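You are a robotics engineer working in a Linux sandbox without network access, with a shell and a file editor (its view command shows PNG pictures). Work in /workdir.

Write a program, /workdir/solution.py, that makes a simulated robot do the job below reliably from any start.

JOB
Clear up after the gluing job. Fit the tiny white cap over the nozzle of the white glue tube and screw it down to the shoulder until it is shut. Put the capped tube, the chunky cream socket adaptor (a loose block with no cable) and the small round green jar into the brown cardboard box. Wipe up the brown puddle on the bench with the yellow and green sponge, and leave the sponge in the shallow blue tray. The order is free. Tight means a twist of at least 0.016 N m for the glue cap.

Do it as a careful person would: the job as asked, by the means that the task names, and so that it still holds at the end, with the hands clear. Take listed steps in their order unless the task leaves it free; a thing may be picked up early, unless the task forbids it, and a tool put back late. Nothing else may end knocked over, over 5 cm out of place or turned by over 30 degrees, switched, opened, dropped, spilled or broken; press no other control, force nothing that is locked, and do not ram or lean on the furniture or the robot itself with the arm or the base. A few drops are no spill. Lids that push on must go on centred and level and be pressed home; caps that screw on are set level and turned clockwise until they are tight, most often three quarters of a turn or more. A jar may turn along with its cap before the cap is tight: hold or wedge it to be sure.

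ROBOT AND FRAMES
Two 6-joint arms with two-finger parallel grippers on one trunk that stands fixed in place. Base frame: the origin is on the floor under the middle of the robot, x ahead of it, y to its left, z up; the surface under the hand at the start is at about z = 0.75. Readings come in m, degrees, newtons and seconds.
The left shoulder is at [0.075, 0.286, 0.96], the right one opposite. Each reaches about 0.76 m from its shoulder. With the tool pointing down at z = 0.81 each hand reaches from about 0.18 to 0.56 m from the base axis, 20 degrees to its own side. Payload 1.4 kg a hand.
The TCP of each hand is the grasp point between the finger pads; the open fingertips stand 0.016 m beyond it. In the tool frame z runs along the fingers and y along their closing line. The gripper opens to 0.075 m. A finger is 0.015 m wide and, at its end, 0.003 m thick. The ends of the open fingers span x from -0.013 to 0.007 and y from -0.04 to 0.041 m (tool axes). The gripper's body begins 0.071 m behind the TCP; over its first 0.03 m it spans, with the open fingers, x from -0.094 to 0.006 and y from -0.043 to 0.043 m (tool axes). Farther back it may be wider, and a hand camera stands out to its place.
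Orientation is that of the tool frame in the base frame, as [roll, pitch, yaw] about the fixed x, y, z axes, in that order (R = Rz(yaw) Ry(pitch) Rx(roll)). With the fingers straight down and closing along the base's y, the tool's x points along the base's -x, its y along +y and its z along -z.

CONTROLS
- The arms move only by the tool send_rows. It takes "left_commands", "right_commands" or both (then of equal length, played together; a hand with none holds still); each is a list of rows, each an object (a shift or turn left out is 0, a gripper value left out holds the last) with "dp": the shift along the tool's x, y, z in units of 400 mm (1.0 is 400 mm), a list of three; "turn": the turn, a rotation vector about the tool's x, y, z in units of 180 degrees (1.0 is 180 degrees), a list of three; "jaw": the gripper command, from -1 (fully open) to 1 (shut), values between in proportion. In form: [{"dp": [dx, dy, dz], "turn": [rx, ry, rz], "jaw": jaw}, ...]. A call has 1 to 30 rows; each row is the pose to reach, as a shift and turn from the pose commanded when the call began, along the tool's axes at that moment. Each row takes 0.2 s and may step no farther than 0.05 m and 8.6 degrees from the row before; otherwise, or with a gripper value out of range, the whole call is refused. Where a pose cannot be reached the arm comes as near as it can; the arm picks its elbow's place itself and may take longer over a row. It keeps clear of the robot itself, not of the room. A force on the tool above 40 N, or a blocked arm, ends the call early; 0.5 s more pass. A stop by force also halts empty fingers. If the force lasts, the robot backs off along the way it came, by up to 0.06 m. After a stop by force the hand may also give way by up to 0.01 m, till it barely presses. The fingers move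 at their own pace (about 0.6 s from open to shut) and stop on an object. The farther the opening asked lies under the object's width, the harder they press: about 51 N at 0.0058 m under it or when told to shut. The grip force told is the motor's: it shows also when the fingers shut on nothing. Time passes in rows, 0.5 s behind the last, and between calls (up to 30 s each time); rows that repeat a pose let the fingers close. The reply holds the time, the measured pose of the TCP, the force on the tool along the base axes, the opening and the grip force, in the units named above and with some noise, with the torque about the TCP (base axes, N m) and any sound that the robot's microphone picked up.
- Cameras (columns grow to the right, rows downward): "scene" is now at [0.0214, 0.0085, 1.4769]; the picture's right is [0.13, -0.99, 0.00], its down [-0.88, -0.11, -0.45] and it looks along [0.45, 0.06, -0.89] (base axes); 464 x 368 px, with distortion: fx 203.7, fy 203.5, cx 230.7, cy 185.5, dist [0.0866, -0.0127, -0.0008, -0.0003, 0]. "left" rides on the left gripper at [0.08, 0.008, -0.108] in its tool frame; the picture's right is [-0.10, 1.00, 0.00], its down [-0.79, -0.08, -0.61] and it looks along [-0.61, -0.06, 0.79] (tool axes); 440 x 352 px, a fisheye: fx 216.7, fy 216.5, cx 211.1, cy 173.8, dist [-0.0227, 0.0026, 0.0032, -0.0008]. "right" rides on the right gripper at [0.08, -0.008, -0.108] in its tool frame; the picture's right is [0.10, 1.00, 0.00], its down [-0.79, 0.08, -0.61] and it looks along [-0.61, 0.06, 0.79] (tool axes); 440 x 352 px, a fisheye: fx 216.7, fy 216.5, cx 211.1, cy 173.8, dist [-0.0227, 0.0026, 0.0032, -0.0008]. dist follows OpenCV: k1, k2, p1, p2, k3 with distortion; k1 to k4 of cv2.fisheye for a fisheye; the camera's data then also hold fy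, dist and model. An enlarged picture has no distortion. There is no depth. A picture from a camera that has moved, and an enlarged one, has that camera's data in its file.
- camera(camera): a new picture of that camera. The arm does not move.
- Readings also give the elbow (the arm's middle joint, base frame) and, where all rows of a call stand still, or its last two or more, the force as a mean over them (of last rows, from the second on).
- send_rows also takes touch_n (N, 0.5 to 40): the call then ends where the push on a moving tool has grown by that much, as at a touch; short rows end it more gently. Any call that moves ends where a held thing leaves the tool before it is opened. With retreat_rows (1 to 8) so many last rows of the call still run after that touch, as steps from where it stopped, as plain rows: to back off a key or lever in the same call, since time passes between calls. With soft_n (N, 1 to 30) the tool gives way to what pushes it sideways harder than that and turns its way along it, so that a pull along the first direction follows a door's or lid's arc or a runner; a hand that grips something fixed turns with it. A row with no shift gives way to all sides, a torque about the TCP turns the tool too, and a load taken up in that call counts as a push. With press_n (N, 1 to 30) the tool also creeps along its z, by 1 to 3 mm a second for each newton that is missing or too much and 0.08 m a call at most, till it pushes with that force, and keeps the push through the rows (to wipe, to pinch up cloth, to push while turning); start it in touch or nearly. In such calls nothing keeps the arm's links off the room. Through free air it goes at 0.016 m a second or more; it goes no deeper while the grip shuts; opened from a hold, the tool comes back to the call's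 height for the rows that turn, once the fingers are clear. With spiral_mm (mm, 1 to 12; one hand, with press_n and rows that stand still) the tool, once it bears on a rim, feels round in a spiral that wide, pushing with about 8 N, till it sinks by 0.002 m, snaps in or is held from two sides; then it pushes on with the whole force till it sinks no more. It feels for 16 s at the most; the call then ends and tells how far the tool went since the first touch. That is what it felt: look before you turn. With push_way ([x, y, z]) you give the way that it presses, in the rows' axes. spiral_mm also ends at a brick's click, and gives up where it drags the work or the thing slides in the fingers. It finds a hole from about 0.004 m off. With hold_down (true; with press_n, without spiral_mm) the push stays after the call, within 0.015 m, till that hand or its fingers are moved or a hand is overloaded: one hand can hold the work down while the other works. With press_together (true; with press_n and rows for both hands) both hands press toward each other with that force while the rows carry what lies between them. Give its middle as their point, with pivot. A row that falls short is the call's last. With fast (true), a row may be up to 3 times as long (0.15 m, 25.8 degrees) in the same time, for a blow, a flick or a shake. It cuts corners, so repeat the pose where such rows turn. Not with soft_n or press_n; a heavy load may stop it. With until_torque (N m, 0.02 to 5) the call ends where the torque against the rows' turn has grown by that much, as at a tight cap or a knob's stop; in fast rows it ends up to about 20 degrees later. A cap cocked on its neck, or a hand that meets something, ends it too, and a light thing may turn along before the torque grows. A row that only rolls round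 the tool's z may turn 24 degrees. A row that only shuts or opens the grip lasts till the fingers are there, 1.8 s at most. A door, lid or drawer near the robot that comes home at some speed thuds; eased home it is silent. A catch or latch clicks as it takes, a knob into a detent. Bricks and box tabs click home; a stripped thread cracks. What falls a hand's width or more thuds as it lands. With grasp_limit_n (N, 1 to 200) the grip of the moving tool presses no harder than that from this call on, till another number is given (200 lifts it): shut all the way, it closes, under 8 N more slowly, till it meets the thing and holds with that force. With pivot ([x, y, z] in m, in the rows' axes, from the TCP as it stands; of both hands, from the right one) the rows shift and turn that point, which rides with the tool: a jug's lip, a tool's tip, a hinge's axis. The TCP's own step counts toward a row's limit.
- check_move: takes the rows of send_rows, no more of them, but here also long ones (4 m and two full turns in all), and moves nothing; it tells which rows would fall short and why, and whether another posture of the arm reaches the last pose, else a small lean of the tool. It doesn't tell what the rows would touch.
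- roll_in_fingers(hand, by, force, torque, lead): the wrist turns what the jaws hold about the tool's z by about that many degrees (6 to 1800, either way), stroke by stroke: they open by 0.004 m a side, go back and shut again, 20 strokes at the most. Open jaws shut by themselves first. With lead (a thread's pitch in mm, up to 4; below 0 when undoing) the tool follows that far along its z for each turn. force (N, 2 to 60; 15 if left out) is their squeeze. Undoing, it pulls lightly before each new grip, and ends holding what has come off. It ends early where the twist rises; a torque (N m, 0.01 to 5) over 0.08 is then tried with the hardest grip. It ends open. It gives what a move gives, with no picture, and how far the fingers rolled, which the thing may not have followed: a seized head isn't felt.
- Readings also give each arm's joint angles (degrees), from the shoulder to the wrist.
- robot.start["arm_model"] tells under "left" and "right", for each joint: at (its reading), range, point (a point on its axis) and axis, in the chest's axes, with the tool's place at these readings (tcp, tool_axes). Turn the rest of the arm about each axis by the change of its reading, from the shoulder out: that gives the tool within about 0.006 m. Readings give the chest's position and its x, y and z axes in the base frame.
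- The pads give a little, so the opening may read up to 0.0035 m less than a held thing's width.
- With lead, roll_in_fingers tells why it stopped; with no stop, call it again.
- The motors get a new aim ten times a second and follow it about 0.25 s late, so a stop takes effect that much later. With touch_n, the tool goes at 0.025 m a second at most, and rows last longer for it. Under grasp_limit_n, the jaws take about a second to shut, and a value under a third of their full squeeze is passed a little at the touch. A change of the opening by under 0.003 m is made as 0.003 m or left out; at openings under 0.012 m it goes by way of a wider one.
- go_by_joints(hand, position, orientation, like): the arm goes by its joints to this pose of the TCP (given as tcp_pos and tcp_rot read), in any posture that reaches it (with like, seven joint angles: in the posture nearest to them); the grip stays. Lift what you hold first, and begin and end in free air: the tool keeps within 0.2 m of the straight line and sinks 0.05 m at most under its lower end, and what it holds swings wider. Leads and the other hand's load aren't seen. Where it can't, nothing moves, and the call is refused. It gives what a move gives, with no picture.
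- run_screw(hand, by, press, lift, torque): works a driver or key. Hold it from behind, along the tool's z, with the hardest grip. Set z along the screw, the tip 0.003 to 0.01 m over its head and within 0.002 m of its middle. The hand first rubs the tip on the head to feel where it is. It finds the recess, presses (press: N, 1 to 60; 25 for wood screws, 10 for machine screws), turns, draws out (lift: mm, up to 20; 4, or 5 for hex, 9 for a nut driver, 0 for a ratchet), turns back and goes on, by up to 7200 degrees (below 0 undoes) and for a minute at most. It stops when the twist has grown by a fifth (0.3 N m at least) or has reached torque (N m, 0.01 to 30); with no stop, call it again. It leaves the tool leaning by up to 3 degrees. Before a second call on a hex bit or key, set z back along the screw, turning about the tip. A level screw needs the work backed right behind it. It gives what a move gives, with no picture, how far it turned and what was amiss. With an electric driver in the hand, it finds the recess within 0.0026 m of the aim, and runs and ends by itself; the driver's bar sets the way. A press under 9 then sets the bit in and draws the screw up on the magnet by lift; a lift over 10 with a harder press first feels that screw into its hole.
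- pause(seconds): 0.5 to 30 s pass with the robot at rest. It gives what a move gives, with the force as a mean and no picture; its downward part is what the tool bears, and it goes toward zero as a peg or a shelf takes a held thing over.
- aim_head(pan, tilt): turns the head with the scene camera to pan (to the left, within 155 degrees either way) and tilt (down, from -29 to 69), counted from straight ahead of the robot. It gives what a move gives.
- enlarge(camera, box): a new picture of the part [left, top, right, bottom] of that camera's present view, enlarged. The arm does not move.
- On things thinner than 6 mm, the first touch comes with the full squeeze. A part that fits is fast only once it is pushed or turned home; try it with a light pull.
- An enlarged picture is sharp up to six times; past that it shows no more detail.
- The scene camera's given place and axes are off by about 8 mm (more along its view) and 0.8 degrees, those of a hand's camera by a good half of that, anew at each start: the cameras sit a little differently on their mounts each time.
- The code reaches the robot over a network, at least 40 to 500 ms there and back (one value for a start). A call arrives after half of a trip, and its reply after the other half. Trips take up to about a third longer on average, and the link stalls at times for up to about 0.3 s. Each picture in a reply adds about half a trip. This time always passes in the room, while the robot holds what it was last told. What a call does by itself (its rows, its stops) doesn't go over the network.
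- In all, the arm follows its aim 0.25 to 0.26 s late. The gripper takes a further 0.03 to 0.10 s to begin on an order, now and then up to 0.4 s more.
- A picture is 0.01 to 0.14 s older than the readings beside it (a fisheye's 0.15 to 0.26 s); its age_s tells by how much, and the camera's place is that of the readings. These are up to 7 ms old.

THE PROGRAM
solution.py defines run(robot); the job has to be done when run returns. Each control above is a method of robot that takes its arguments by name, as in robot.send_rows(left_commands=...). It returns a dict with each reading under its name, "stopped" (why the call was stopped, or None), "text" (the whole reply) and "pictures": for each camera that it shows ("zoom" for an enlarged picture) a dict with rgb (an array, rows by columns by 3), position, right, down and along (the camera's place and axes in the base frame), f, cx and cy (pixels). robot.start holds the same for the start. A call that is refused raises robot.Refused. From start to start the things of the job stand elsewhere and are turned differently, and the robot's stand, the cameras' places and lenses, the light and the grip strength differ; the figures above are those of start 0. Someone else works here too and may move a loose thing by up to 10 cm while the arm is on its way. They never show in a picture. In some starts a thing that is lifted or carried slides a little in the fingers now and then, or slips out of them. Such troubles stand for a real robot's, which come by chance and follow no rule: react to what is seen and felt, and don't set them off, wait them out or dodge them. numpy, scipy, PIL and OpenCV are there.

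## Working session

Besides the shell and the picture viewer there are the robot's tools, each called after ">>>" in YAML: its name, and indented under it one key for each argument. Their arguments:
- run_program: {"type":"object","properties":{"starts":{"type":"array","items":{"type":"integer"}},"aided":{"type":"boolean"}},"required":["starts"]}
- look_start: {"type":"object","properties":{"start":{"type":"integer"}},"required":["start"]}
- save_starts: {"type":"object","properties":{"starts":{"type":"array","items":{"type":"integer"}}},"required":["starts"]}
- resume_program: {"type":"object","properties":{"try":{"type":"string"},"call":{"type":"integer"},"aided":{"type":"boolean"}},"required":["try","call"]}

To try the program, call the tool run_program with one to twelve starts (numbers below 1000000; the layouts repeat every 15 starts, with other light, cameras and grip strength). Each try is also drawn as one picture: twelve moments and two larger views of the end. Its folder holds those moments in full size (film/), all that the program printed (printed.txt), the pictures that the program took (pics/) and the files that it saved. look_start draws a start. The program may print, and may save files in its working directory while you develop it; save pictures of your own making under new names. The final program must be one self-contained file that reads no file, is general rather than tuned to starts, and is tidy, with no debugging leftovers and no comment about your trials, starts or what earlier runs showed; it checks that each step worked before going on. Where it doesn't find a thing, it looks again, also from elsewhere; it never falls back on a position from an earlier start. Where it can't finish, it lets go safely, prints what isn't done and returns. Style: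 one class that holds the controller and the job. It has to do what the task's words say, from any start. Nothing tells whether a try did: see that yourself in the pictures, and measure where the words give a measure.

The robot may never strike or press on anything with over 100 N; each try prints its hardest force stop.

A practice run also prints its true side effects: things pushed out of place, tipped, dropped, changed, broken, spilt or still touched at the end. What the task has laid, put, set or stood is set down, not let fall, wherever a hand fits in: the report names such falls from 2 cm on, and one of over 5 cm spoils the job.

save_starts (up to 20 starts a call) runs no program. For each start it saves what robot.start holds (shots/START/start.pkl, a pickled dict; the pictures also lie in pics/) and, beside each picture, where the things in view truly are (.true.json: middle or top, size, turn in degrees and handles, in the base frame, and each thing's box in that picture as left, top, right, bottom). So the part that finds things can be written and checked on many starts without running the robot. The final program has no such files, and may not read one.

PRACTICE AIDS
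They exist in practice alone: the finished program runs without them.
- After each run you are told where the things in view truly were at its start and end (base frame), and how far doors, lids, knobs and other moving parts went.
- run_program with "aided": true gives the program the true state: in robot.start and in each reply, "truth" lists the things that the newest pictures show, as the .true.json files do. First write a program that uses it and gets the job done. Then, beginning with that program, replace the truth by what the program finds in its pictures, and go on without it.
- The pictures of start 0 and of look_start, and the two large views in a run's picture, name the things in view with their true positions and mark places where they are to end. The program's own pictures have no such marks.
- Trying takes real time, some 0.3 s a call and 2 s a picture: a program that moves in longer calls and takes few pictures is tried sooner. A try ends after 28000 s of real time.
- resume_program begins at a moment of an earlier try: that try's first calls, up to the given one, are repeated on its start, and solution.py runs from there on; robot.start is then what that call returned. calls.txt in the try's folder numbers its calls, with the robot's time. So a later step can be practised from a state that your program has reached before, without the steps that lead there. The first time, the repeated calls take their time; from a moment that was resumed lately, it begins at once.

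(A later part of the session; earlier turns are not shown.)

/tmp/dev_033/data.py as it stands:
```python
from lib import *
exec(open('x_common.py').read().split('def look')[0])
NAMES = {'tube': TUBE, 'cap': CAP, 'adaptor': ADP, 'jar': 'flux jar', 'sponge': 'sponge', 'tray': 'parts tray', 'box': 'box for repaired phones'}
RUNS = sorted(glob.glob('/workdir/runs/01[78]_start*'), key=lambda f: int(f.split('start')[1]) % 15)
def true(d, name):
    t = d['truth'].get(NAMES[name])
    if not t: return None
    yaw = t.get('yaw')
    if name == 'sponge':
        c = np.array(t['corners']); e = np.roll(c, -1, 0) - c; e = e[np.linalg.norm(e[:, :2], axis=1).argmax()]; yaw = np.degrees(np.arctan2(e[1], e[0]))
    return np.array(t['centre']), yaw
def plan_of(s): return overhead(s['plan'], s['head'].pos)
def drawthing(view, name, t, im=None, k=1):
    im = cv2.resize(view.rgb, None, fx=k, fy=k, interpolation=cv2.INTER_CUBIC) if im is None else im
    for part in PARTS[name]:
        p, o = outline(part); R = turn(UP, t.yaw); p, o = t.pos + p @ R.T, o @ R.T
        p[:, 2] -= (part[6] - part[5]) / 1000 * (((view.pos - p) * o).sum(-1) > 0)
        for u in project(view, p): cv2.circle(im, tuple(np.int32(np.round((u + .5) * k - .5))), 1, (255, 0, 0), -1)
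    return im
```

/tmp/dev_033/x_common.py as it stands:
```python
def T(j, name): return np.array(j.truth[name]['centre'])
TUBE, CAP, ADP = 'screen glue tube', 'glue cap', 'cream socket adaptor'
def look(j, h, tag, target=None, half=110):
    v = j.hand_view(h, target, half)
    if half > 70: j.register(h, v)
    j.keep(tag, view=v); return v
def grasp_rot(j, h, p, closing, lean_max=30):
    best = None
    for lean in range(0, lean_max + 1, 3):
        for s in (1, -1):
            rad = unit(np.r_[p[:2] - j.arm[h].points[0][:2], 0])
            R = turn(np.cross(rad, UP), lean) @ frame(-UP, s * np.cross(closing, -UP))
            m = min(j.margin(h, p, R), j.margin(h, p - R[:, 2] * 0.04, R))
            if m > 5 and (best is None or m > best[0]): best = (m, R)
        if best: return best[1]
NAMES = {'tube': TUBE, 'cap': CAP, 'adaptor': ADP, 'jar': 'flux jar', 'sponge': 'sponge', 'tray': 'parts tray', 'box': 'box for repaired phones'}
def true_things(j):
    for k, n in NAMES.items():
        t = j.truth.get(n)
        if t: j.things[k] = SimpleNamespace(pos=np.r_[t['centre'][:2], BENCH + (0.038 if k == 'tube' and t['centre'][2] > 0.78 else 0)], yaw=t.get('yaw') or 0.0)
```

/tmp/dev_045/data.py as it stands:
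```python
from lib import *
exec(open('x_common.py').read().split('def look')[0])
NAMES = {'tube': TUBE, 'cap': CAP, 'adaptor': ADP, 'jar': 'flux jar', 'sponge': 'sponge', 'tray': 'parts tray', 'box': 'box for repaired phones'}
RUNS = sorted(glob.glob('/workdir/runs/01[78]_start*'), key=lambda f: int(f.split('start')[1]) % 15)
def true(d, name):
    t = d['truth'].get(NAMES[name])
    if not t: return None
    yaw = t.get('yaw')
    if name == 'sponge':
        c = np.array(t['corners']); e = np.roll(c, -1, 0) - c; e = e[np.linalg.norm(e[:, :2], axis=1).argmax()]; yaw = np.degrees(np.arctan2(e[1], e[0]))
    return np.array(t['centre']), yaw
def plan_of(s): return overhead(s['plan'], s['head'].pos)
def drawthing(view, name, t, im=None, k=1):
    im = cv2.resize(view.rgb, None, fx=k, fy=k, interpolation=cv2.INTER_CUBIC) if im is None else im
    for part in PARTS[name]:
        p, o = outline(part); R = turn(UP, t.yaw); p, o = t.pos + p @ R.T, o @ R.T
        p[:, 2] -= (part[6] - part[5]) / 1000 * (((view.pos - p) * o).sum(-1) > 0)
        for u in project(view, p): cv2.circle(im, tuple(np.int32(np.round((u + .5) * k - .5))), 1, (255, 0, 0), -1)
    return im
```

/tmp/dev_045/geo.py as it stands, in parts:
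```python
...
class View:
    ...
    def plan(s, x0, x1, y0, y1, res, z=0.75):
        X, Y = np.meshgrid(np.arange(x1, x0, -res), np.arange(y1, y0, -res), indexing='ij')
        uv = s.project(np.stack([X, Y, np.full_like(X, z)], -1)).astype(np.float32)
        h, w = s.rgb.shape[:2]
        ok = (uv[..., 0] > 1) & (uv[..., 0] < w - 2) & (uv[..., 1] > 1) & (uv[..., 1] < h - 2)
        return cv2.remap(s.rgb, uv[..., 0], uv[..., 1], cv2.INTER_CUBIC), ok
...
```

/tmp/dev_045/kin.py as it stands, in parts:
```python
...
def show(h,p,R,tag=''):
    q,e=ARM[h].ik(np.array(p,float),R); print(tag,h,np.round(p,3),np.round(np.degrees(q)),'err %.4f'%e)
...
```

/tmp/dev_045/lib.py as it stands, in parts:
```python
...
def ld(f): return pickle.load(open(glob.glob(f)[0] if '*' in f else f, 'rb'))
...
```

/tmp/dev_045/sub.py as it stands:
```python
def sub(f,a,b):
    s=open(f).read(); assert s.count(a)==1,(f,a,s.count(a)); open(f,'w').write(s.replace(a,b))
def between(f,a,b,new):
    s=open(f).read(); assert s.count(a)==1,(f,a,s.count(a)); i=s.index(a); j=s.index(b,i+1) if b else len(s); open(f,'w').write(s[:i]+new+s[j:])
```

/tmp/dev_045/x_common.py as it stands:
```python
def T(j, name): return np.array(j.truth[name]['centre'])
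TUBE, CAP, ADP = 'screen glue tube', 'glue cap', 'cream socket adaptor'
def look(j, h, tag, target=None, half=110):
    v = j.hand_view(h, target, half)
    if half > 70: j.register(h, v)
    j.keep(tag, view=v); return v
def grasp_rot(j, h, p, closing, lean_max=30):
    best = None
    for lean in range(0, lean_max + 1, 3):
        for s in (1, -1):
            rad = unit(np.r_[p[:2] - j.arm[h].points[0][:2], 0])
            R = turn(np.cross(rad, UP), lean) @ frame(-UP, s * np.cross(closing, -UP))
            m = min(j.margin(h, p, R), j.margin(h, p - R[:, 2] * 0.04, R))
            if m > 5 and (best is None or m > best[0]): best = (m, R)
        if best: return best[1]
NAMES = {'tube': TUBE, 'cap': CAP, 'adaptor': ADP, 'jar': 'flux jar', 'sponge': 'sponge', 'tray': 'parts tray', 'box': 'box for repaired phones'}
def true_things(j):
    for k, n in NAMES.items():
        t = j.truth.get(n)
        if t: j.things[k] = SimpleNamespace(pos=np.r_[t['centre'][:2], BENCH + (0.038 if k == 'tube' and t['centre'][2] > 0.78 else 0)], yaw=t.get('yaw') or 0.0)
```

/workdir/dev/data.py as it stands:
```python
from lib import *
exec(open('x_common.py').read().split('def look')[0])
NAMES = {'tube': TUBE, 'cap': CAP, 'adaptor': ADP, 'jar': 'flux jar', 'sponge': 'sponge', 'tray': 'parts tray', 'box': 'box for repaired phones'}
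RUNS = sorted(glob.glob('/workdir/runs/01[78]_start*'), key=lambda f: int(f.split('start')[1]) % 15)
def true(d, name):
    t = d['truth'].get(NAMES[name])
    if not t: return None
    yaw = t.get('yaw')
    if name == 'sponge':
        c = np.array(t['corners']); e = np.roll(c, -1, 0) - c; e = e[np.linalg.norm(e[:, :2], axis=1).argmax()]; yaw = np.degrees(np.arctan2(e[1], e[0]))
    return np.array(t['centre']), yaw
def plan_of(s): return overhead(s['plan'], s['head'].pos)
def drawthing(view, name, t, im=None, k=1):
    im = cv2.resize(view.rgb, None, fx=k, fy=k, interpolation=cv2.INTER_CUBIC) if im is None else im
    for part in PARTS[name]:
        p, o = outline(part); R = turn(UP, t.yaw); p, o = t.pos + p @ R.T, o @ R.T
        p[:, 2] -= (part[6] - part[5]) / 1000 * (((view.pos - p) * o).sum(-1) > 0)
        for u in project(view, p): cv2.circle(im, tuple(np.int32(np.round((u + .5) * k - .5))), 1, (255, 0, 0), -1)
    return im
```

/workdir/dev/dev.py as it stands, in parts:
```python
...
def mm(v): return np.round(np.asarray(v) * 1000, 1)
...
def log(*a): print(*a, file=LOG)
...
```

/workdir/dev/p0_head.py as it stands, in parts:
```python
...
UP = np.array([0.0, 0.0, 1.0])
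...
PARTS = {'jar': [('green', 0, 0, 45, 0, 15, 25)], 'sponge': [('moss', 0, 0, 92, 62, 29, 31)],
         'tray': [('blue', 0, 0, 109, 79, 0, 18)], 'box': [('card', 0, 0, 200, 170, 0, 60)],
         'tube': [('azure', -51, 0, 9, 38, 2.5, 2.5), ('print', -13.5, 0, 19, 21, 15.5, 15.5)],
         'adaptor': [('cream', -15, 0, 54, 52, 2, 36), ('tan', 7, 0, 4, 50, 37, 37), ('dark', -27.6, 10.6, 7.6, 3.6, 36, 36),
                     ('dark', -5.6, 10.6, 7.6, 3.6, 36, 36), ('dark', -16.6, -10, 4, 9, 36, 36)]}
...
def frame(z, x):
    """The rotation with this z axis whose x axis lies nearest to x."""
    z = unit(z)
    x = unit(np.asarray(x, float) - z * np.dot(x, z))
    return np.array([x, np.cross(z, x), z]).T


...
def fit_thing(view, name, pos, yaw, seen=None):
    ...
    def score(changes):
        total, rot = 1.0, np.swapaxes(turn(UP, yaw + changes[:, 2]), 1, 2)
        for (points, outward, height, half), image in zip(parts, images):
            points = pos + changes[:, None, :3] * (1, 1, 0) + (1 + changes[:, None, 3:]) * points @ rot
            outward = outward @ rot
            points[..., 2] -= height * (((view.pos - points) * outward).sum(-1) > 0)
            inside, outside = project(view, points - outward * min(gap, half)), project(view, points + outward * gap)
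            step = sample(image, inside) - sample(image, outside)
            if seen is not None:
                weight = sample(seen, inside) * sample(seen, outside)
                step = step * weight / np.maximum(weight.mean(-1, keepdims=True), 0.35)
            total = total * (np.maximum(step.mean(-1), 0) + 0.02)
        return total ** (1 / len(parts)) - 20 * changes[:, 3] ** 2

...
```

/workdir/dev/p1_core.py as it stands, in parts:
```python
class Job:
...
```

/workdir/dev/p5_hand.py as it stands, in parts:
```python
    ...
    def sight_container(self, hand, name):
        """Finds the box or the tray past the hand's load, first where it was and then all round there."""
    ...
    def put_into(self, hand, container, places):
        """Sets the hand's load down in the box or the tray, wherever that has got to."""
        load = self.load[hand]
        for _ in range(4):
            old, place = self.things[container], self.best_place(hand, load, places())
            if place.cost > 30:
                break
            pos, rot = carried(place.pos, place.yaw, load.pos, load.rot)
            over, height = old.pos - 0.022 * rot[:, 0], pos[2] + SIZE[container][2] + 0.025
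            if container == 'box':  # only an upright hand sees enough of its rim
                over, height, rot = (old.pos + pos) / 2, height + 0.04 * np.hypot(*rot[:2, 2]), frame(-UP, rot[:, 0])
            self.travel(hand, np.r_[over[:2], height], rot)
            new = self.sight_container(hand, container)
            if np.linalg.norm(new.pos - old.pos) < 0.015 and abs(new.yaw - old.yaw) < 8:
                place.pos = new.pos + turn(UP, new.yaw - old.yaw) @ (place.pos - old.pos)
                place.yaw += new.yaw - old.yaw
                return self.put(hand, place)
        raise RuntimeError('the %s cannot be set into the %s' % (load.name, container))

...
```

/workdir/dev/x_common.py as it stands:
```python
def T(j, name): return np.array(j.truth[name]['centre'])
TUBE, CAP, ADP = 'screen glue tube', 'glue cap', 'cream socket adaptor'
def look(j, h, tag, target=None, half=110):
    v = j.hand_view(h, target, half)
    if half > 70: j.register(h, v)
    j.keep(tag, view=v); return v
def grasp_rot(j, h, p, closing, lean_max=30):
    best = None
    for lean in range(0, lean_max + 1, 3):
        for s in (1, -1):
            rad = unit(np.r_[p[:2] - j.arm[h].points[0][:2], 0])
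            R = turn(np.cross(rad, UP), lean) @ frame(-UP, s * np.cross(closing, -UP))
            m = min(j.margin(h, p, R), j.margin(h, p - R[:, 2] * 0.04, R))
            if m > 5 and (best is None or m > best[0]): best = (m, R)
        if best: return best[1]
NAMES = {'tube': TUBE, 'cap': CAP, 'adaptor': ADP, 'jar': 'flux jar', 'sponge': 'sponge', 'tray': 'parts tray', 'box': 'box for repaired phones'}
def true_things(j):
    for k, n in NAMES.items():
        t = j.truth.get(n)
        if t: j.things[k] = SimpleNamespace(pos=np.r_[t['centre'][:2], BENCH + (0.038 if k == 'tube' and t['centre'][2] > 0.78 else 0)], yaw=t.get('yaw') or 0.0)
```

>>> run_program:
  starts: [42,31,32,11]
  aided: true

```text
start 42: the program ran to its end; ended at 476 s after 313 calls; force stops 0; side effects: none; picture: runs/046_start42/film.png
truly, at the start (base frame, m): screen glue tube middle [0.45, -0.109, 0.796], turned 89.0 degrees; box for repaired phones middle [0.344, 0.188, 0.78], turned 70.0 degrees; cream socket adaptor middle [0.45, -0.114, 0.769], turned 90.0 degrees; flux jar middle [0.47, 0.02, 0.762], turned 90.0 degrees; sponge middle [0.337, -0.417, 0.766]; parts tray top [0.47, -0.34, 0.751], turned 88.0 degrees; green flux lid middle [0.47, 0.02, 0.771], turned 90.0 degrees; parts tray middle [0.47, -0.34, 0.759], turned 90.0 degrees; hot air heat knob middle [0.519, -0.452, 0.808], turned to -0.0 degrees (shut -120.0, open 120.0); yellow screwdriver middle [0.563, -0.228, 0.756], turned 87.0 degrees; hot air station plug middle [0.56, 0.15, 0.783], turned 90.0 degrees; red screwdriver middle [0.586, -0.238, 0.756], turned 98.0 degrees; hot air station flex middle [0.563, -0.082, 0.757]; hot air station middle [0.595, -0.466, 0.817], turned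 -90.0 degrees; grey phone battery middle [0.595, 0.0, 0.753], turned 172.0 degrees; charging hub plug middle [0.56, 0.247, 0.783], turned 90.0 degrees
truly, at the end (base frame, m): screen glue tube middle [0.32, 0.149, 0.761], turned 159.0 degrees; box for repaired phones middle [0.348, 0.186, 0.78], turned 70.0 degrees; cream socket adaptor middle [0.326, 0.241, 0.772], turned -20.0 degrees; flux jar middle [0.394, 0.183, 0.765], turned -96.0 degrees; sponge middle [0.47, -0.337, 0.768]; parts tray top [0.47, -0.34, 0.751], turned 88.0 degrees; hot air heat knob middle [0.519, -0.452, 0.808], turned to -0.0 degrees (shut -120.0, open 120.0); hot air switch middle [0.524, -0.495, 0.807], turned to 12.0 degrees (shut 12.0, open -12.0); parts tray middle [0.47, -0.34, 0.759], turned 90.0 degrees; green flux lid middle [0.394, 0.183, 0.774], turned -96.0 degrees; soldering station plug middle [0.56, 0.441, 0.783], turned 90.0 degrees; black phone charger middle [0.56, 0.344, 0.792], turned 90.0 degrees; hot air station middle [0.595, -0.466, 0.817], turned -90.0 degrees; glue cap middle [0.377, 0.128, 0.769], turned 82.0 degrees; iron heat knob middle [0.557, 0.634, 0.78], turned to 0.0 degrees (shut -120.0, open 120.0)
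truly, parts that move: hot air heat knob turns from -120 (shut) to 120 (open) degrees: -0 at the start, -0 to -0 on the way, -0 at the end; iron heat knob turns from -120 (shut) to 120 (open) degrees: 0 at the start, 0 to 0 on the way, 0 at the end; hot air switch turns from 12 (shut) to -12 (open) degrees: 12 at the start, 12 to 12 on the way, 12 at the end; soldering station switch turns from 12 (shut) to -12 (open) degrees: 12 at the start, 12 to 12 on the way, 12 at the end

start 31: the program ran to its end; ended at 519 s after 332 calls; force stops 0; side effects: none; picture: runs/046_start31/film.png
truly, at the start (base frame, m): screen glue tube middle [0.5, -0.109, 0.796], turned 89.0 degrees; box for repaired phones middle [0.427, 0.289, 0.78], turned 19.0 degrees; cream socket adaptor middle [0.5, -0.114, 0.769], turned 90.0 degrees; flux jar middle [0.52, 0.02, 0.762], turned 90.0 degrees; sponge middle [0.352, -0.317, 0.766]; parts tray top [0.42, -0.443, 0.751], turned 147.0 degrees; parts tray middle [0.42, -0.443, 0.759], turned 149.0 degrees; green flux lid middle [0.52, 0.02, 0.771], turned 90.0 degrees; hot air heat knob middle [0.569, -0.452, 0.808], turned to -0.0 degrees (shut -120.0, open 120.0); yellow screwdriver middle [0.613, -0.228, 0.756], turned 87.0 degrees; hot air station plug middle [0.61, 0.15, 0.783], turned 90.0 degrees; red screwdriver middle [0.636, -0.238, 0.756], turned 98.0 degrees; hot air station flex middle [0.613, -0.082, 0.757]; hot air station middle [0.645, -0.466, 0.817], turned -90.0 degrees; grey phone battery middle [0.645, 0.0, 0.753], turned 172.0 degrees
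truly, at the end (base frame, m): screen glue tube middle [0.465, 0.315, 0.761], turned 108.0 degrees; box for repaired phones middle [0.427, 0.289, 0.78], turned 19.0 degrees; cream socket adaptor middle [0.385, 0.298, 0.772], turned -71.0 degrees; flux jar middle [0.401, 0.23, 0.765], turned -121.0 degrees; sponge middle [0.419, -0.446, 0.768]; parts tray top [0.42, -0.444, 0.751], turned 147.0 degrees; parts tray middle [0.42, -0.444, 0.759], turned 149.0 degrees; green flux lid middle [0.401, 0.23, 0.774], turned -121.0 degrees; hot air heat knob middle [0.569, -0.452, 0.808], turned to -0.0 degrees (shut -120.0, open 120.0); glue cap middle [0.484, 0.257, 0.769], turned 26.0 degrees; soldering station plug middle [0.61, 0.441, 0.783], turned 90.0 degrees
truly, parts that move: hot air heat knob turns from -120 (shut) to 120 (open) degrees: -0 at the start, -0 to -0 on the way, -0 at the end; hot air switch turns from 12 (shut) to -12 (open) degrees: 12 at the start, 12 to 12 on the way, 12 at the end; iron heat knob turns from -120 (shut) to 120 (open) degrees: 0 at the start, 0 to 0 on the way, 0 at the end

start 32: the program ran to its end; ended at 528 s after 325 calls; force stops 0; side effects: none; picture: runs/046_start32/film.png
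truly, at the start (base frame, m): screen glue tube middle [0.5, -0.058, 0.796], turned 89.0 degrees; box for repaired phones middle [0.44, 0.312, 0.78], turned 7.0 degrees; cream socket adaptor middle [0.5, -0.064, 0.769], turned 90.0 degrees; flux jar middle [0.52, 0.07, 0.762], turned 90.0 degrees; sponge middle [0.408, -0.319, 0.766]; parts tray top [0.52, -0.29, 0.751], turned 88.0 degrees; green flux lid middle [0.52, 0.07, 0.771], turned 90.0 degrees; parts tray middle [0.52, -0.29, 0.759], turned 90.0 degrees; yellow screwdriver middle [0.613, -0.178, 0.756], turned 87.0 degrees; hot air heat knob middle [0.569, -0.402, 0.808], turned to -0.0 degrees (shut -120.0, open 120.0); hot air station flex middle [0.613, -0.032, 0.757]; hot air station plug middle [0.61, 0.2, 0.783], turned 90.0 degrees; red screwdriver middle [0.636, -0.188, 0.756], turned 98.0 degrees
truly, at the end (base frame, m): screen glue tube middle [0.395, 0.297, 0.761], turned -85.0 degrees; box for repaired phones middle [0.441, 0.318, 0.78], turned 6.0 degrees; cream socket adaptor middle [0.479, 0.299, 0.772], turned -83.0 degrees; flux jar middle [0.437, 0.361, 0.765], turned 178.0 degrees; sponge middle [0.52, -0.289, 0.768]; parts tray top [0.52, -0.29, 0.751], turned 88.0 degrees; glue cap middle [0.389, 0.358, 0.769], turned -174.0 degrees; green flux lid middle [0.437, 0.361, 0.774], turned 178.0 degrees; hot air heat knob middle [0.569, -0.402, 0.808], turned to -0.0 degrees (shut -120.0, open 120.0); parts tray middle [0.52, -0.29, 0.759], turned 90.0 degrees; soldering station plug middle [0.61, 0.491, 0.783], turned 90.0 degrees
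truly, parts that move: hot air heat knob turns from -120 (shut) to 120 (open) degrees: -0 at the start, -0 to -0 on the way, -0 at the end; hot air switch turns from 12 (shut) to -12 (open) degrees: 12 at the start, 12 to 12 on the way, 12 at the end; soldering station switch turns from 12 (shut) to -12 (open) degrees: 12 at the start, 12 to 12 on the way, 12 at the end; iron heat knob turns from -120 (shut) to 120 (open) degrees: 0 at the start, 0 to 0 on the way, 0 at the end

start 11: the program ran to its end; ended at 499 s after 313 calls; force stops 0; side effects: none; picture: runs/046_start11/film.png
truly, at the start (base frame, m): screen glue tube middle [0.45, -0.059, 0.796], turned 89.0 degrees; box for repaired phones middle [0.386, 0.237, 0.78], turned -121.0 degrees; cream socket adaptor middle [0.45, -0.064, 0.769], turned 90.0 degrees; flux jar middle [0.47, 0.07, 0.762], turned 90.0 degrees; sponge middle [0.289, -0.311, 0.766]; parts tray top [0.429, -0.399, 0.751], turned 58.0 degrees; green flux lid middle [0.47, 0.07, 0.771], turned 90.0 degrees; parts tray middle [0.429, -0.399, 0.759], turned 60.0 degrees; hot air heat knob middle [0.519, -0.402, 0.808], turned to -0.0 degrees (shut -120.0, open 120.0); yellow screwdriver middle [0.563, -0.178, 0.756], turned 87.0 degrees; hot air switch middle [0.524, -0.445, 0.807], turned to 12.0 degrees (shut 12.0, open -12.0); red screwdriver middle [0.586, -0.188, 0.756], turned 98.0 degrees; hot air station middle [0.595, -0.416, 0.817], turned -90.0 degrees; hot air station flex middle [0.563, -0.032, 0.757]; hot air station plug middle [0.56, 0.2, 0.783], turned 90.0 degrees; hot air handpiece middle [0.634, -0.338, 0.795], turned -180.0 degrees
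truly, at the end (base frame, m): screen glue tube middle [0.35, 0.201, 0.761], turned 148.0 degrees; box for repaired phones middle [0.387, 0.237, 0.78], turned -121.0 degrees; cream socket adaptor middle [0.329, 0.229, 0.779], turned -121.0 degrees; flux jar middle [0.425, 0.278, 0.765], turned -56.0 degrees; sponge middle [0.428, -0.398, 0.768]; parts tray top [0.429, -0.399, 0.751], turned 58.0 degrees; parts tray middle [0.429, -0.399, 0.759], turned 60.0 degrees; green flux lid middle [0.425, 0.278, 0.774], turned -56.0 degrees; hot air heat knob middle [0.519, -0.402, 0.808], turned to -0.0 degrees (shut -120.0, open 120.0); soldering station plug middle [0.56, 0.491, 0.783], turned 90.0 degrees; black phone charger middle [0.56, 0.394, 0.792], turned 90.0 degrees; glue cap middle [0.4, 0.166, 0.769], turned 56.0 degrees; charging hub plug middle [0.56, 0.297, 0.783], turned 90.0 degrees; hot air station middle [0.595, -0.416, 0.817], turned -90.0 degrees
truly, parts that move: hot air heat knob turns from -120 (shut) to 120 (open) degrees: -0 at the start, -0 to -0 on the way, -0 at the end; hot air switch turns from 12 (shut) to -12 (open) degrees: 12 at the start, 12 to 12 on the way, 12 at the end; soldering station switch turns from 12 (shut) to -12 (open) degrees: 12 at the start, 12 to 12 on the way, 12 at the end
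```

```bash
cd /workdir/dev; python3 sm.py 046
```

```text
046_start11 ('310', '498') GAUGE -0.7% R:spo R:tub L:tub R:cap s0.5 s0.6 s0.1 s0.5 w7.2:90/6.2 w9.8:70/6.0 w9.8:70 w9.8:70 w9.8:67* w10.0:4* w10.2:7* L:ada L:jar | low {} | wet 0 packed [tube adaptor jar]
046_start31 ('329', '518') GAUGE 1.5% R:spo R:tub L:tub R:cap s0.6 s0.6 s0.6 s0.1 w6.9:90/6.8 w9.9:70/6.2 w9.7:70/6.5 w9.9:70/5.9 w10.1:64*/5.7 w9.7:17*/6.1 w9.7:18*/6.3 R:ada L:ada L:jar | low {} | wet 0 packed [tube adaptor jar]
046_start32 ('322', '527') GAUGE 2.6% R:spo R:tub L:tub R:cap s1.3 s0.8 s0.5 s0.6 w7.0:90/7.0 w9.8:70/7.0 w9.8:70/6.8 w9.8:70 w10.1:67*/5.8 w9.8:27* w10.1:4* R:ada L:ada L:jar(6.8) | low {} | wet 0 packed [tube adaptor jar]
046_start42 ('310', '475') GAUGE -2.0% R:spo R:tub L:tub R:cap s0.2 s0.7 s0.5 s1.2 w7.2:90/7.3 w10.1:70/6.9 w10.1:70/6.4 w10.1:70/5.8 w10.1:65* w9.9:9*/5.9 w9.9:8*/6.2 R:ada L:ada L:jar(6.7) | low {} | wet 0 packed [tube adaptor jar]
```

```bash
cd /workdir/dev; grep -n "SURVEY\|PUT\|sight box\|PICK\|GAUGE\|fingers" ../runs/046_start11/log.txt | cut -c1-220; cat > t12.py <<'E'
from data import *
ims = []
for f in sorted(glob.glob('/workdir/runs/046_start11/k*_survey.pkl'))[-3:]:
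    s = ld(f); plan = plan_of(s); im = plan.rgb.copy()
    for n, t in s['things'].items():
        if n in PARTS: drawthing(plan, n, t, im)
    ims.append(im[200:650, 150:750])
show(ims, 3, 1.0)
E
python3 t12.py
```

```text
5:SURVEY #9 18s jar 465,79 57 q0.90 spo 286,-303 101 q0.94 tra 426,-390 61 q0.79 box 381,247 59 q0.79 tub 445,-55^ 270 q0.86 ada 445,-55 270 q0.00 cap 445,-160 0 q0.92 wet 6705 packed []
9:  fingers right [-2.   1.1  8.1] 0.92
15:GAUGE -0.7%
20:SURVEY #26 15s jar 462,79 -26 q0.89 spo 284,-301 101 q0.95 tra 423,-387 61 q0.79 box 378,245 59 q0.79 tub 442,-54^ 271 q0.86 ada 442,-54 271 q0.00 cap 442,-159 0 q0.91 wet 6631 packed []
21:PICK right sponge cost 0.0 z [ 0.  0. -1.] x [-1.  0.  0.]
25:  fingers right [-0.  0. -0.] 0.91
50:PUT right sponge [ 424.1 -386.8  752. ] 60 cost 0.0
61:SURVEY #67 13s jar 462,79 -46 q0.89 spo 423,-386 60 q0.91 tra 423,-387 61 q0.80 box 378,245 59 q0.79 tub 442,-54^ 271 q0.86 ada 442,-54 271 q0.00 cap 442,-159 0 q0.91 wet 0 packed []
62:PICK right tube cost 0.3 z [ 0.  0. -1.] x [ 1. -0.  0.]
79:PUT right tube [360. -40. 750.] 270 cost 0.3
88:SURVEY #93 14s jar 462,79 -56 q0.89 spo 424,-386 60 q0.90 tra 423,-387 61 q0.80 box 378,245 59 q0.78 tub 360,-40 271 q0.87 ada 443,-56 271 q0.61 cap 442,-159 0 q0.91 wet 0 packed []
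89:PICK left tube cost 0.0 z [ 0.  0. -1.] x [-1.  0.  0.]
93:  fingers left [-0.   1.1  2.7] 0.9
110:PICK right cap cost 0.0 z [ 0.  0. -1.] x [ 0.17 -0.98  0.  ]
253:  sight box [-2.2 -0.4  0. ] 0.1 q0.82
254:PUT left tube [346.8 210.9 753. ] 329 cost -0.5
263:SURVEY #250 8s jar 462,79 -5 q0.89 spo 423,-386 60 q0.91 tra 423,-387 61 q0.80 box 378,245 59 q0.79 tub 347,211 328 q0.00 ada 443,-56 271 q0.61 wet 0 packed ['tube']
264:PICK left adaptor cost 1.3 z [ 0.41  0.06 -0.91] x [-0.91  0.03 -0.41]
282:  sight box [-10.5 -18.8   0. ] -0.4 q0.75
286:  sight box [ -8.1 -12.9   0. ] 0.1 q0.73
290:  sight box [ -9.1 -15.7   0. ] -0.3 q0.71
294:  sight box [-6.8 -9.2  0. ] -0.3 q0.64
295:PUT left adaptor [342.6 232.5 753. ] 58 cost -0.5
304:SURVEY #289 8s jar 462,79 -5 q0.89 spo 423,-386 60 q0.90 tra 423,-387 61 q0.79 box 379,245 59 q0.79 ada 321,246 64 q0.00 tub 348,211 328 q0.00 wet 0 packed ['tube', 'adaptor']
305:PICK left jar cost -0.6 z [ 0.  0. -1.] x [-0.77 -0.64  0.  ]
320:  sight box [0.4 4.7 0. ] -0.1 q0.79
321:PUT left jar [421.  288.6 753. ] 209 cost -0.5
330:SURVEY #313 7s jar 417,287 -11 q0.00 spo 424,-386 60 q0.90 tra 423,-387 61 q0.79 box 379,245 59 q0.80 ada 321,246 64 q0.00 tub 348,211 328 q0.00 wet 0 packed ['tube', 'adaptor', 'jar']
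```

View /tmp/a.png

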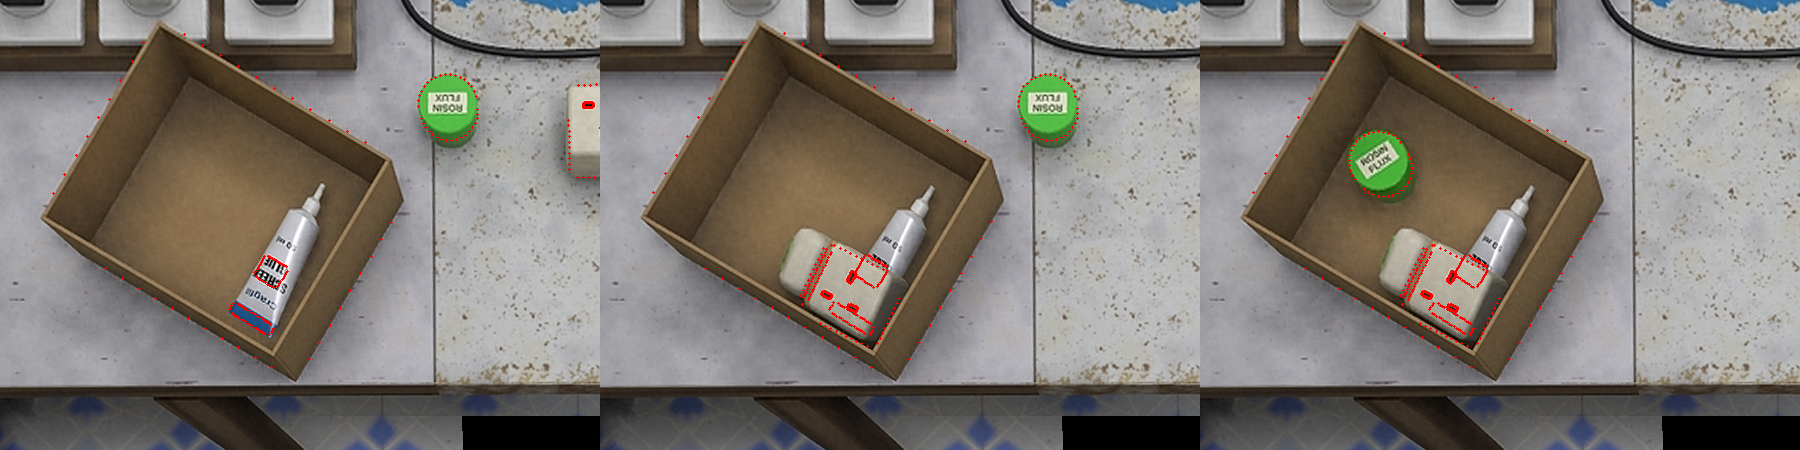

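```bash
cd /workdir/dev; sed -n 264,303p ../runs/046_start11/log.txt | cut -c1-200; ls ../runs/046_start11/k2[5-9]*; cat > t12.py <<'E'
from data import *
ims = []
fs = sorted(glob.glob('/workdir/runs/046_start11/k2[6-8]*_l.pkl'))
for f in fs[-4:]:
    s = ld(f); v = s['view']; im = drawthing(v, 'box', s['things']['box'], k=1.5); ims.append(im)
show(ims, 2, 1.0)
E
python3 t12.py
```

```text
PICK left adaptor cost 1.3 z [ 0.41  0.06 -0.91] x [-0.91  0.03 -0.41]
#251 400s send l 27 at [442.4 -55.1 858.2] F [3.2, -2.6, -0.8] w 0.0428 0.1  
#252 401s send l 1 at [442.7 -53.3 844.7] F [7.2, -5.5, -1.9] w 0.0748 0.1  
  reg left 148 [-12.5   4.3   0.3] change [-1.6  1.5  1. ] [-0.1  0.2  0.1]
  sight adaptor [-0.9 -0.6  0. ] -0.1 q0.53
#255 404s send l 2 at [442.8 -54.1 824.6] F [4.2, -3.6, 1.3] w 0.0748 0.0  
  reg left 122 [-12.6   5.4  -0.2] change [-0.1  1.1 -0.5] [ 0.1  0.2 -0. ]
  sight adaptor [ 0.3 -0.3  0. ] 0.4 q0.43
#258 408s send l 5 at [443.7 -54.8 782.3] F [-0.9, 1.2, 1.6] w 0.0748 0.0  
#259 408s send l 1 at [444.4 -56.5 781.1] F [2.6, -2.9, 0.6] w 0.0748 0.1  
#260 409s send l 1 at [443.8 -55.2 779.1] F [4.3, -4.4, 1.9] w 0.0748 0.0  
#261 412s send l 3 at [443.5 -53.3 777.5] F [0.8, -0.5, 2.0] w 0.0548 31.5  {'grasp_limit_n': 35}
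#262 413s send l 3 at [440.5 -49.9 798.2] F [2.3, -2.0, -4.0] w 0.0548 30.9  
  truth adaptor [0.448, -0.061, 0.788] yaw 90.0 tilt 1 [0.769, 0.808]
#263 420s send l 30 at [405.6 212.6 884.4] F [7.6, -1.3, -0.3] w 0.0548 31.1  
#264 422s send l 7 at [374.6 267.  884.8] F [3.9, -0.9, -0.7] w 0.0548 30.9  
#265 422s send l 1 at [372.2 265.2 878.4] F [-2.5, 1.5, -0.4] w 0.0548 31.7  
  reg left False [-5.4  9.6 -0.9] change [0. 0. 0.] [0. 0. 0.]
  sight box [-10.5 -18.8   0. ] -0.4 q0.75
#268 426s send l 5 at [366.7 245.4 883.2] F [4.7, 0.4, -1.3] w 0.0548 31.4  
#269 427s send l 1 at [365.9 246.3 879.8] F [-2.2, 0.0, 0.3] w 0.0548 31.1  
  reg left False [-5.4  9.2 -1.5] change [0. 0. 0.] [0. 0. 0.]
  sight box [ -8.1 -12.9   0. ] 0.1 q0.73
#272 430s send l 5 at [358.4 235.  883.6] F [4.6, 0.2, -0.3] w 0.0548 31.2  
#273 431s send l 1 at [357.6 234.2 880.1] F [-0.1, 1.8, 1.4] w 0.0548 31.7  
  reg left False [-5.3  8.9 -1.5] change [0. 0. 0.] [0. 0. 0.]
  sight box [ -9.1 -15.7   0. ] -0.3 q0.71
#276 435s send l 5 at [350.1 218.6 883.8] F [1.9, 0.7, -1.4] w 0.0548 30.9  
#277 436s send l 1 at [348.4 219.9 879.5] F [2.5, -0.2, 1.4] w 0.0548 31.4  
  reg left 20 [-4.3 10.9  2.2] change [1.  2.4 3.6] [-0.5  0.8  0.4]
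  sight box [-6.8 -9.2  0. ] -0.3 q0.64
PUT left adaptor [342.6 232.5 753. ] 58 cost -0.5
#280 440s send l 9 at [337.8 229.6 800.5] F [0.7, 0.2, 7.5] w 0.0548 31.0  
#281 442s send l 4 at [339.3 231.6 799. ] F [-6.4, 1.4, 17.8] w 0.0544 29.6  
#282 443s send l 3 at [340.2 231.8 783. ] F [-2.1, -0.5, 3.7] w 0.0656 0.1  
#283 445s send l 5 at [339.8 232.4 859.7] F [-2.1, 2.2, -2.8] w 0.0656 0.0  
checkpoint 283
#284 449s send l 20 at [ 218.6  468.2 1000.9] F [2.5, 0.9, -0.3] w 0.0656 0.0  
#285 450s send l 1 at [218.5 468.9 997.6] F [-0.8, -0.7, -1.8] w 0.0656 0.0  
#286 451s go_b l 0 at [218.4 469.1 997.5] F [0.7, 0.6, -0.4] w 0.0656 0.1  
../runs/046_start11/k250_survey.pkl
../runs/046_start11/k254_l.pkl
../runs/046_start11/k257_l.pkl
../runs/046_start11/k267_l.pkl
../runs/046_start11/k271_l.pkl
../runs/046_start11/k275_l.pkl
../runs/046_start11/k279_l.pkl
../runs/046_start11/k289_survey.pkl
../runs/046_start11/k293_l.pkl
../runs/046_start11/k296_l.pkl
```

View /tmp/a.png

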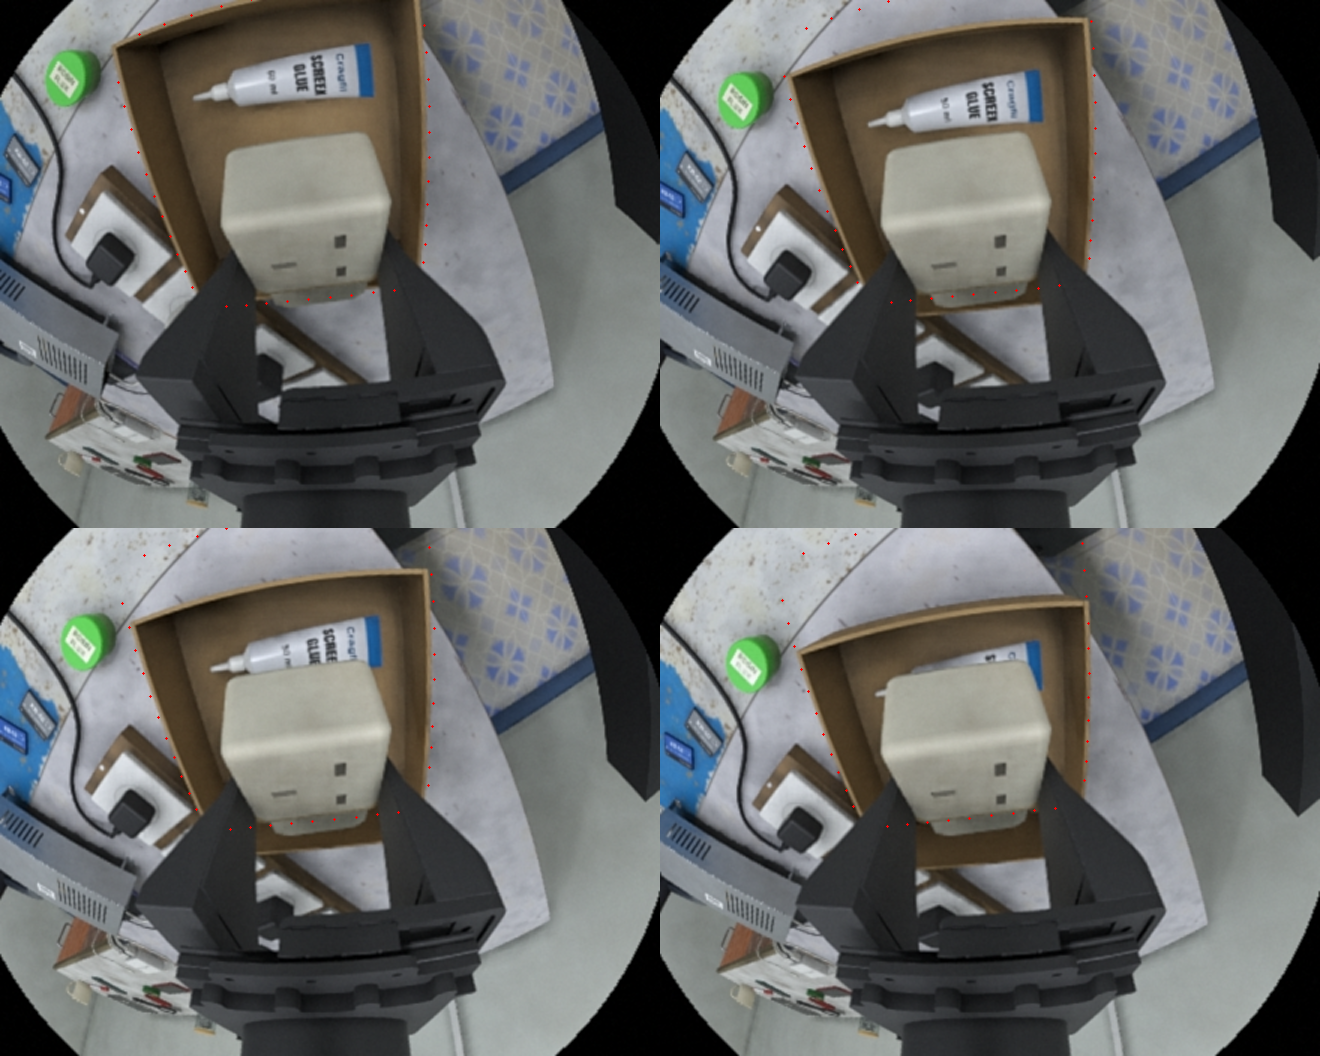

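```bash
cd /workdir/dev; cat > ed.py <<'E'
from sub import *
sub('p0_head.py', "step = step * weight / np.maximum(weight.mean(-1, keepdims=True), 0.35)", "step = step * weight / np.sqrt(0.6 * np.maximum(weight.mean(-1, keepdims=True), 0.35))")
sub('p5_hand.py', "over, height, rot = (old.pos + pos) / 2, height + 0.04 * np.hypot(*rot[:2, 2]), frame(-UP, rot[:, 0])", "height, rot = height + 0.04 * np.hypot(*rot[:2, 2]), frame(-UP, rot[:, 0])\n                over = old.pos + 0.012 * rot[:, 0]")
E
python3 ed.py; cat > t15.py <<'E'
from data import *
import re
for d in sorted(glob.glob('/workdir/runs/04[16]*')):
    L = open(d + '/log.txt').read().split('\n'); last = 0
    for i, line in enumerate(L):
        m = re.match(r'#(\d+)', line)
        if m: last = int(m.group(1))
        if line.startswith(('  sight box', '  sight tray')):
            name = line.split()[1]; f = d + '/k%03d_%s.pkl' % (last + 2, 'l' if name == 'box' else 'r')
            if not os.path.exists(f): print('no', f); continue
            s = ld(f); j = Job.__new__(Job); j.load = s['load']; j.pose = lambda h: s['pose'][h]; j.things = dict(s['things']); j.packed = {}; j.look = lambda h: s['view']
            old = j.things[name]
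            try: new = j.sight_container(s['hand'], name); print(d[14:], line[8:], '->', mm(new.pos - old.pos)[:2], '%.1f q%.2f' % (new.yaw - old.yaw, new.match))
            except RuntimeError as e: print(d[14:], line, e)
E
python3 t15.py
```

```text
041_start31 tray [1.2 0.7 0. ] -0.0 q0.87 -> [ 0.7 -0.4] -1.2 q0.67
041_start32 tray [7.6 0.2 0. ] 0.2 q0.88 -> [ 7.1 -0.7] 0.9 q0.71
041_start33 tray [-0.6  1.3  0. ] -0.2 q0.83 -> [-0.7  1.4] -0.2 q0.83
041_start33 box [-1.   2.9  0. ] -0.3 q0.72 -> [-1.1  2.9] -0.3 q0.79
041_start33 box [-2.4  7.5  0. ] 0.2 q0.87 -> [-2.4  7.4] 0.1 q0.71
041_start33 box [-1.7  4.3  0. ] 0.1 q0.78 -> [-1.8  4.2] 0.1 q0.86
041_start34 tray [-0.2  0.2  0. ] -0.7 q0.84 -> [-0.5  0.5] -0.2 q0.69
041_start37 tray [-0.1  1.3  0. ] -0.1 q0.86 -> [0.1 1.2] -0.4 q0.68
041_start37 box [-1.3 -1.5  0. ] -0.2 q0.76 -> [-1.  -1.5] 0.6 q0.79
041_start37 box [-1.1  0.3  0. ] 0.7 q0.86 -> [-1.6  0.4] 0.1 q0.84
041_start37 box [-0.7 -1.4  0. ] 0.2 q0.81 -> [-0.7 -1.5] 0.3 q0.93
041_start42 tray [-4.2 -1.4  0. ] 0.6 q0.78 -> [-4.2 -1.4] 0.6 q0.64
046_start11 tray [0.6 1.  0. ] -0.3 q0.83 -> [0.4 0.7] 0.0 q0.68
046_start11 box [-2.2 -0.4  0. ] 0.1 q0.82 -> [-2.2 -0.3] 0.1 q0.87
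046_start11 box [-10.5 -18.8   0. ] -0.4 q0.75 -> [-0.4 -2. ] -0.3 q0.78
046_start11 box [ -8.1 -12.9   0. ] 0.1 q0.73 -> [ 9.8 17.7] 0.6 q0.84
046_start11 box [ -9.1 -15.7   0. ] -0.3 q0.71 -> [-1.  -2.2] -0.1 q0.63
046_start11 box [-6.8 -9.2  0. ] -0.3 q0.64 -> [28.7 48.4] -0.1 q0.87
046_start11 box [0.4 4.7 0. ] -0.1 q0.79 -> [0.5 4.7] 0.1 q0.84
046_start31 tray [0.8 0.8 0. ] 0.1 q0.88 -> [0.7 1.4] 0.8 q0.70
046_start31 box [-4.9  2.8  0. ] 0.1 q0.77 -> [-5.5  3. ] -0.3 q0.62
046_start31 box [-5.9  3.2  0. ] 0.1 q0.78 -> [-5.8  3.2] 0.1 q0.60
046_start31 box [-3.4 -2.7  0. ] 0.2 q0.78 -> [-3.5 -2.7] 0.2 q0.87
046_start32 tray [ 1.8 -0.1  0. ] 0.3 q0.89 -> [ 1.7 -0.3] 0.1 q0.71
046_start32 box [-1.1  2.1  0. ] -0.3 q0.68 -> [-1.1  2.1] -0.3 q0.74
046_start32 box [0.8 5.2 0. ] 0.2 q0.82 -> [0.3 4.9] 0.2 q0.78
046_start32 box [-3.9  5.8  0. ] -0.4 q0.75 -> [-3.9  5.9] 0.2 q0.78
046_start42 tray [-0.2  1.4  0. ] -0.2 q0.87 -> [-0.7  1.2] 0.6 q0.69
046_start42 box [-1.4  1.7  0. ] 0.2 q0.80 -> [-1.4  1.7] 0.2 q0.80
046_start42 box [-2.9  4.4  0. ] 0.1 q0.84 -> [-2.9  4.4] 0.1 q0.82
046_start42 box [2.3 4.3 0. ] -0.0 q0.87 -> [2.2 4.3] 0.0 q0.94
```

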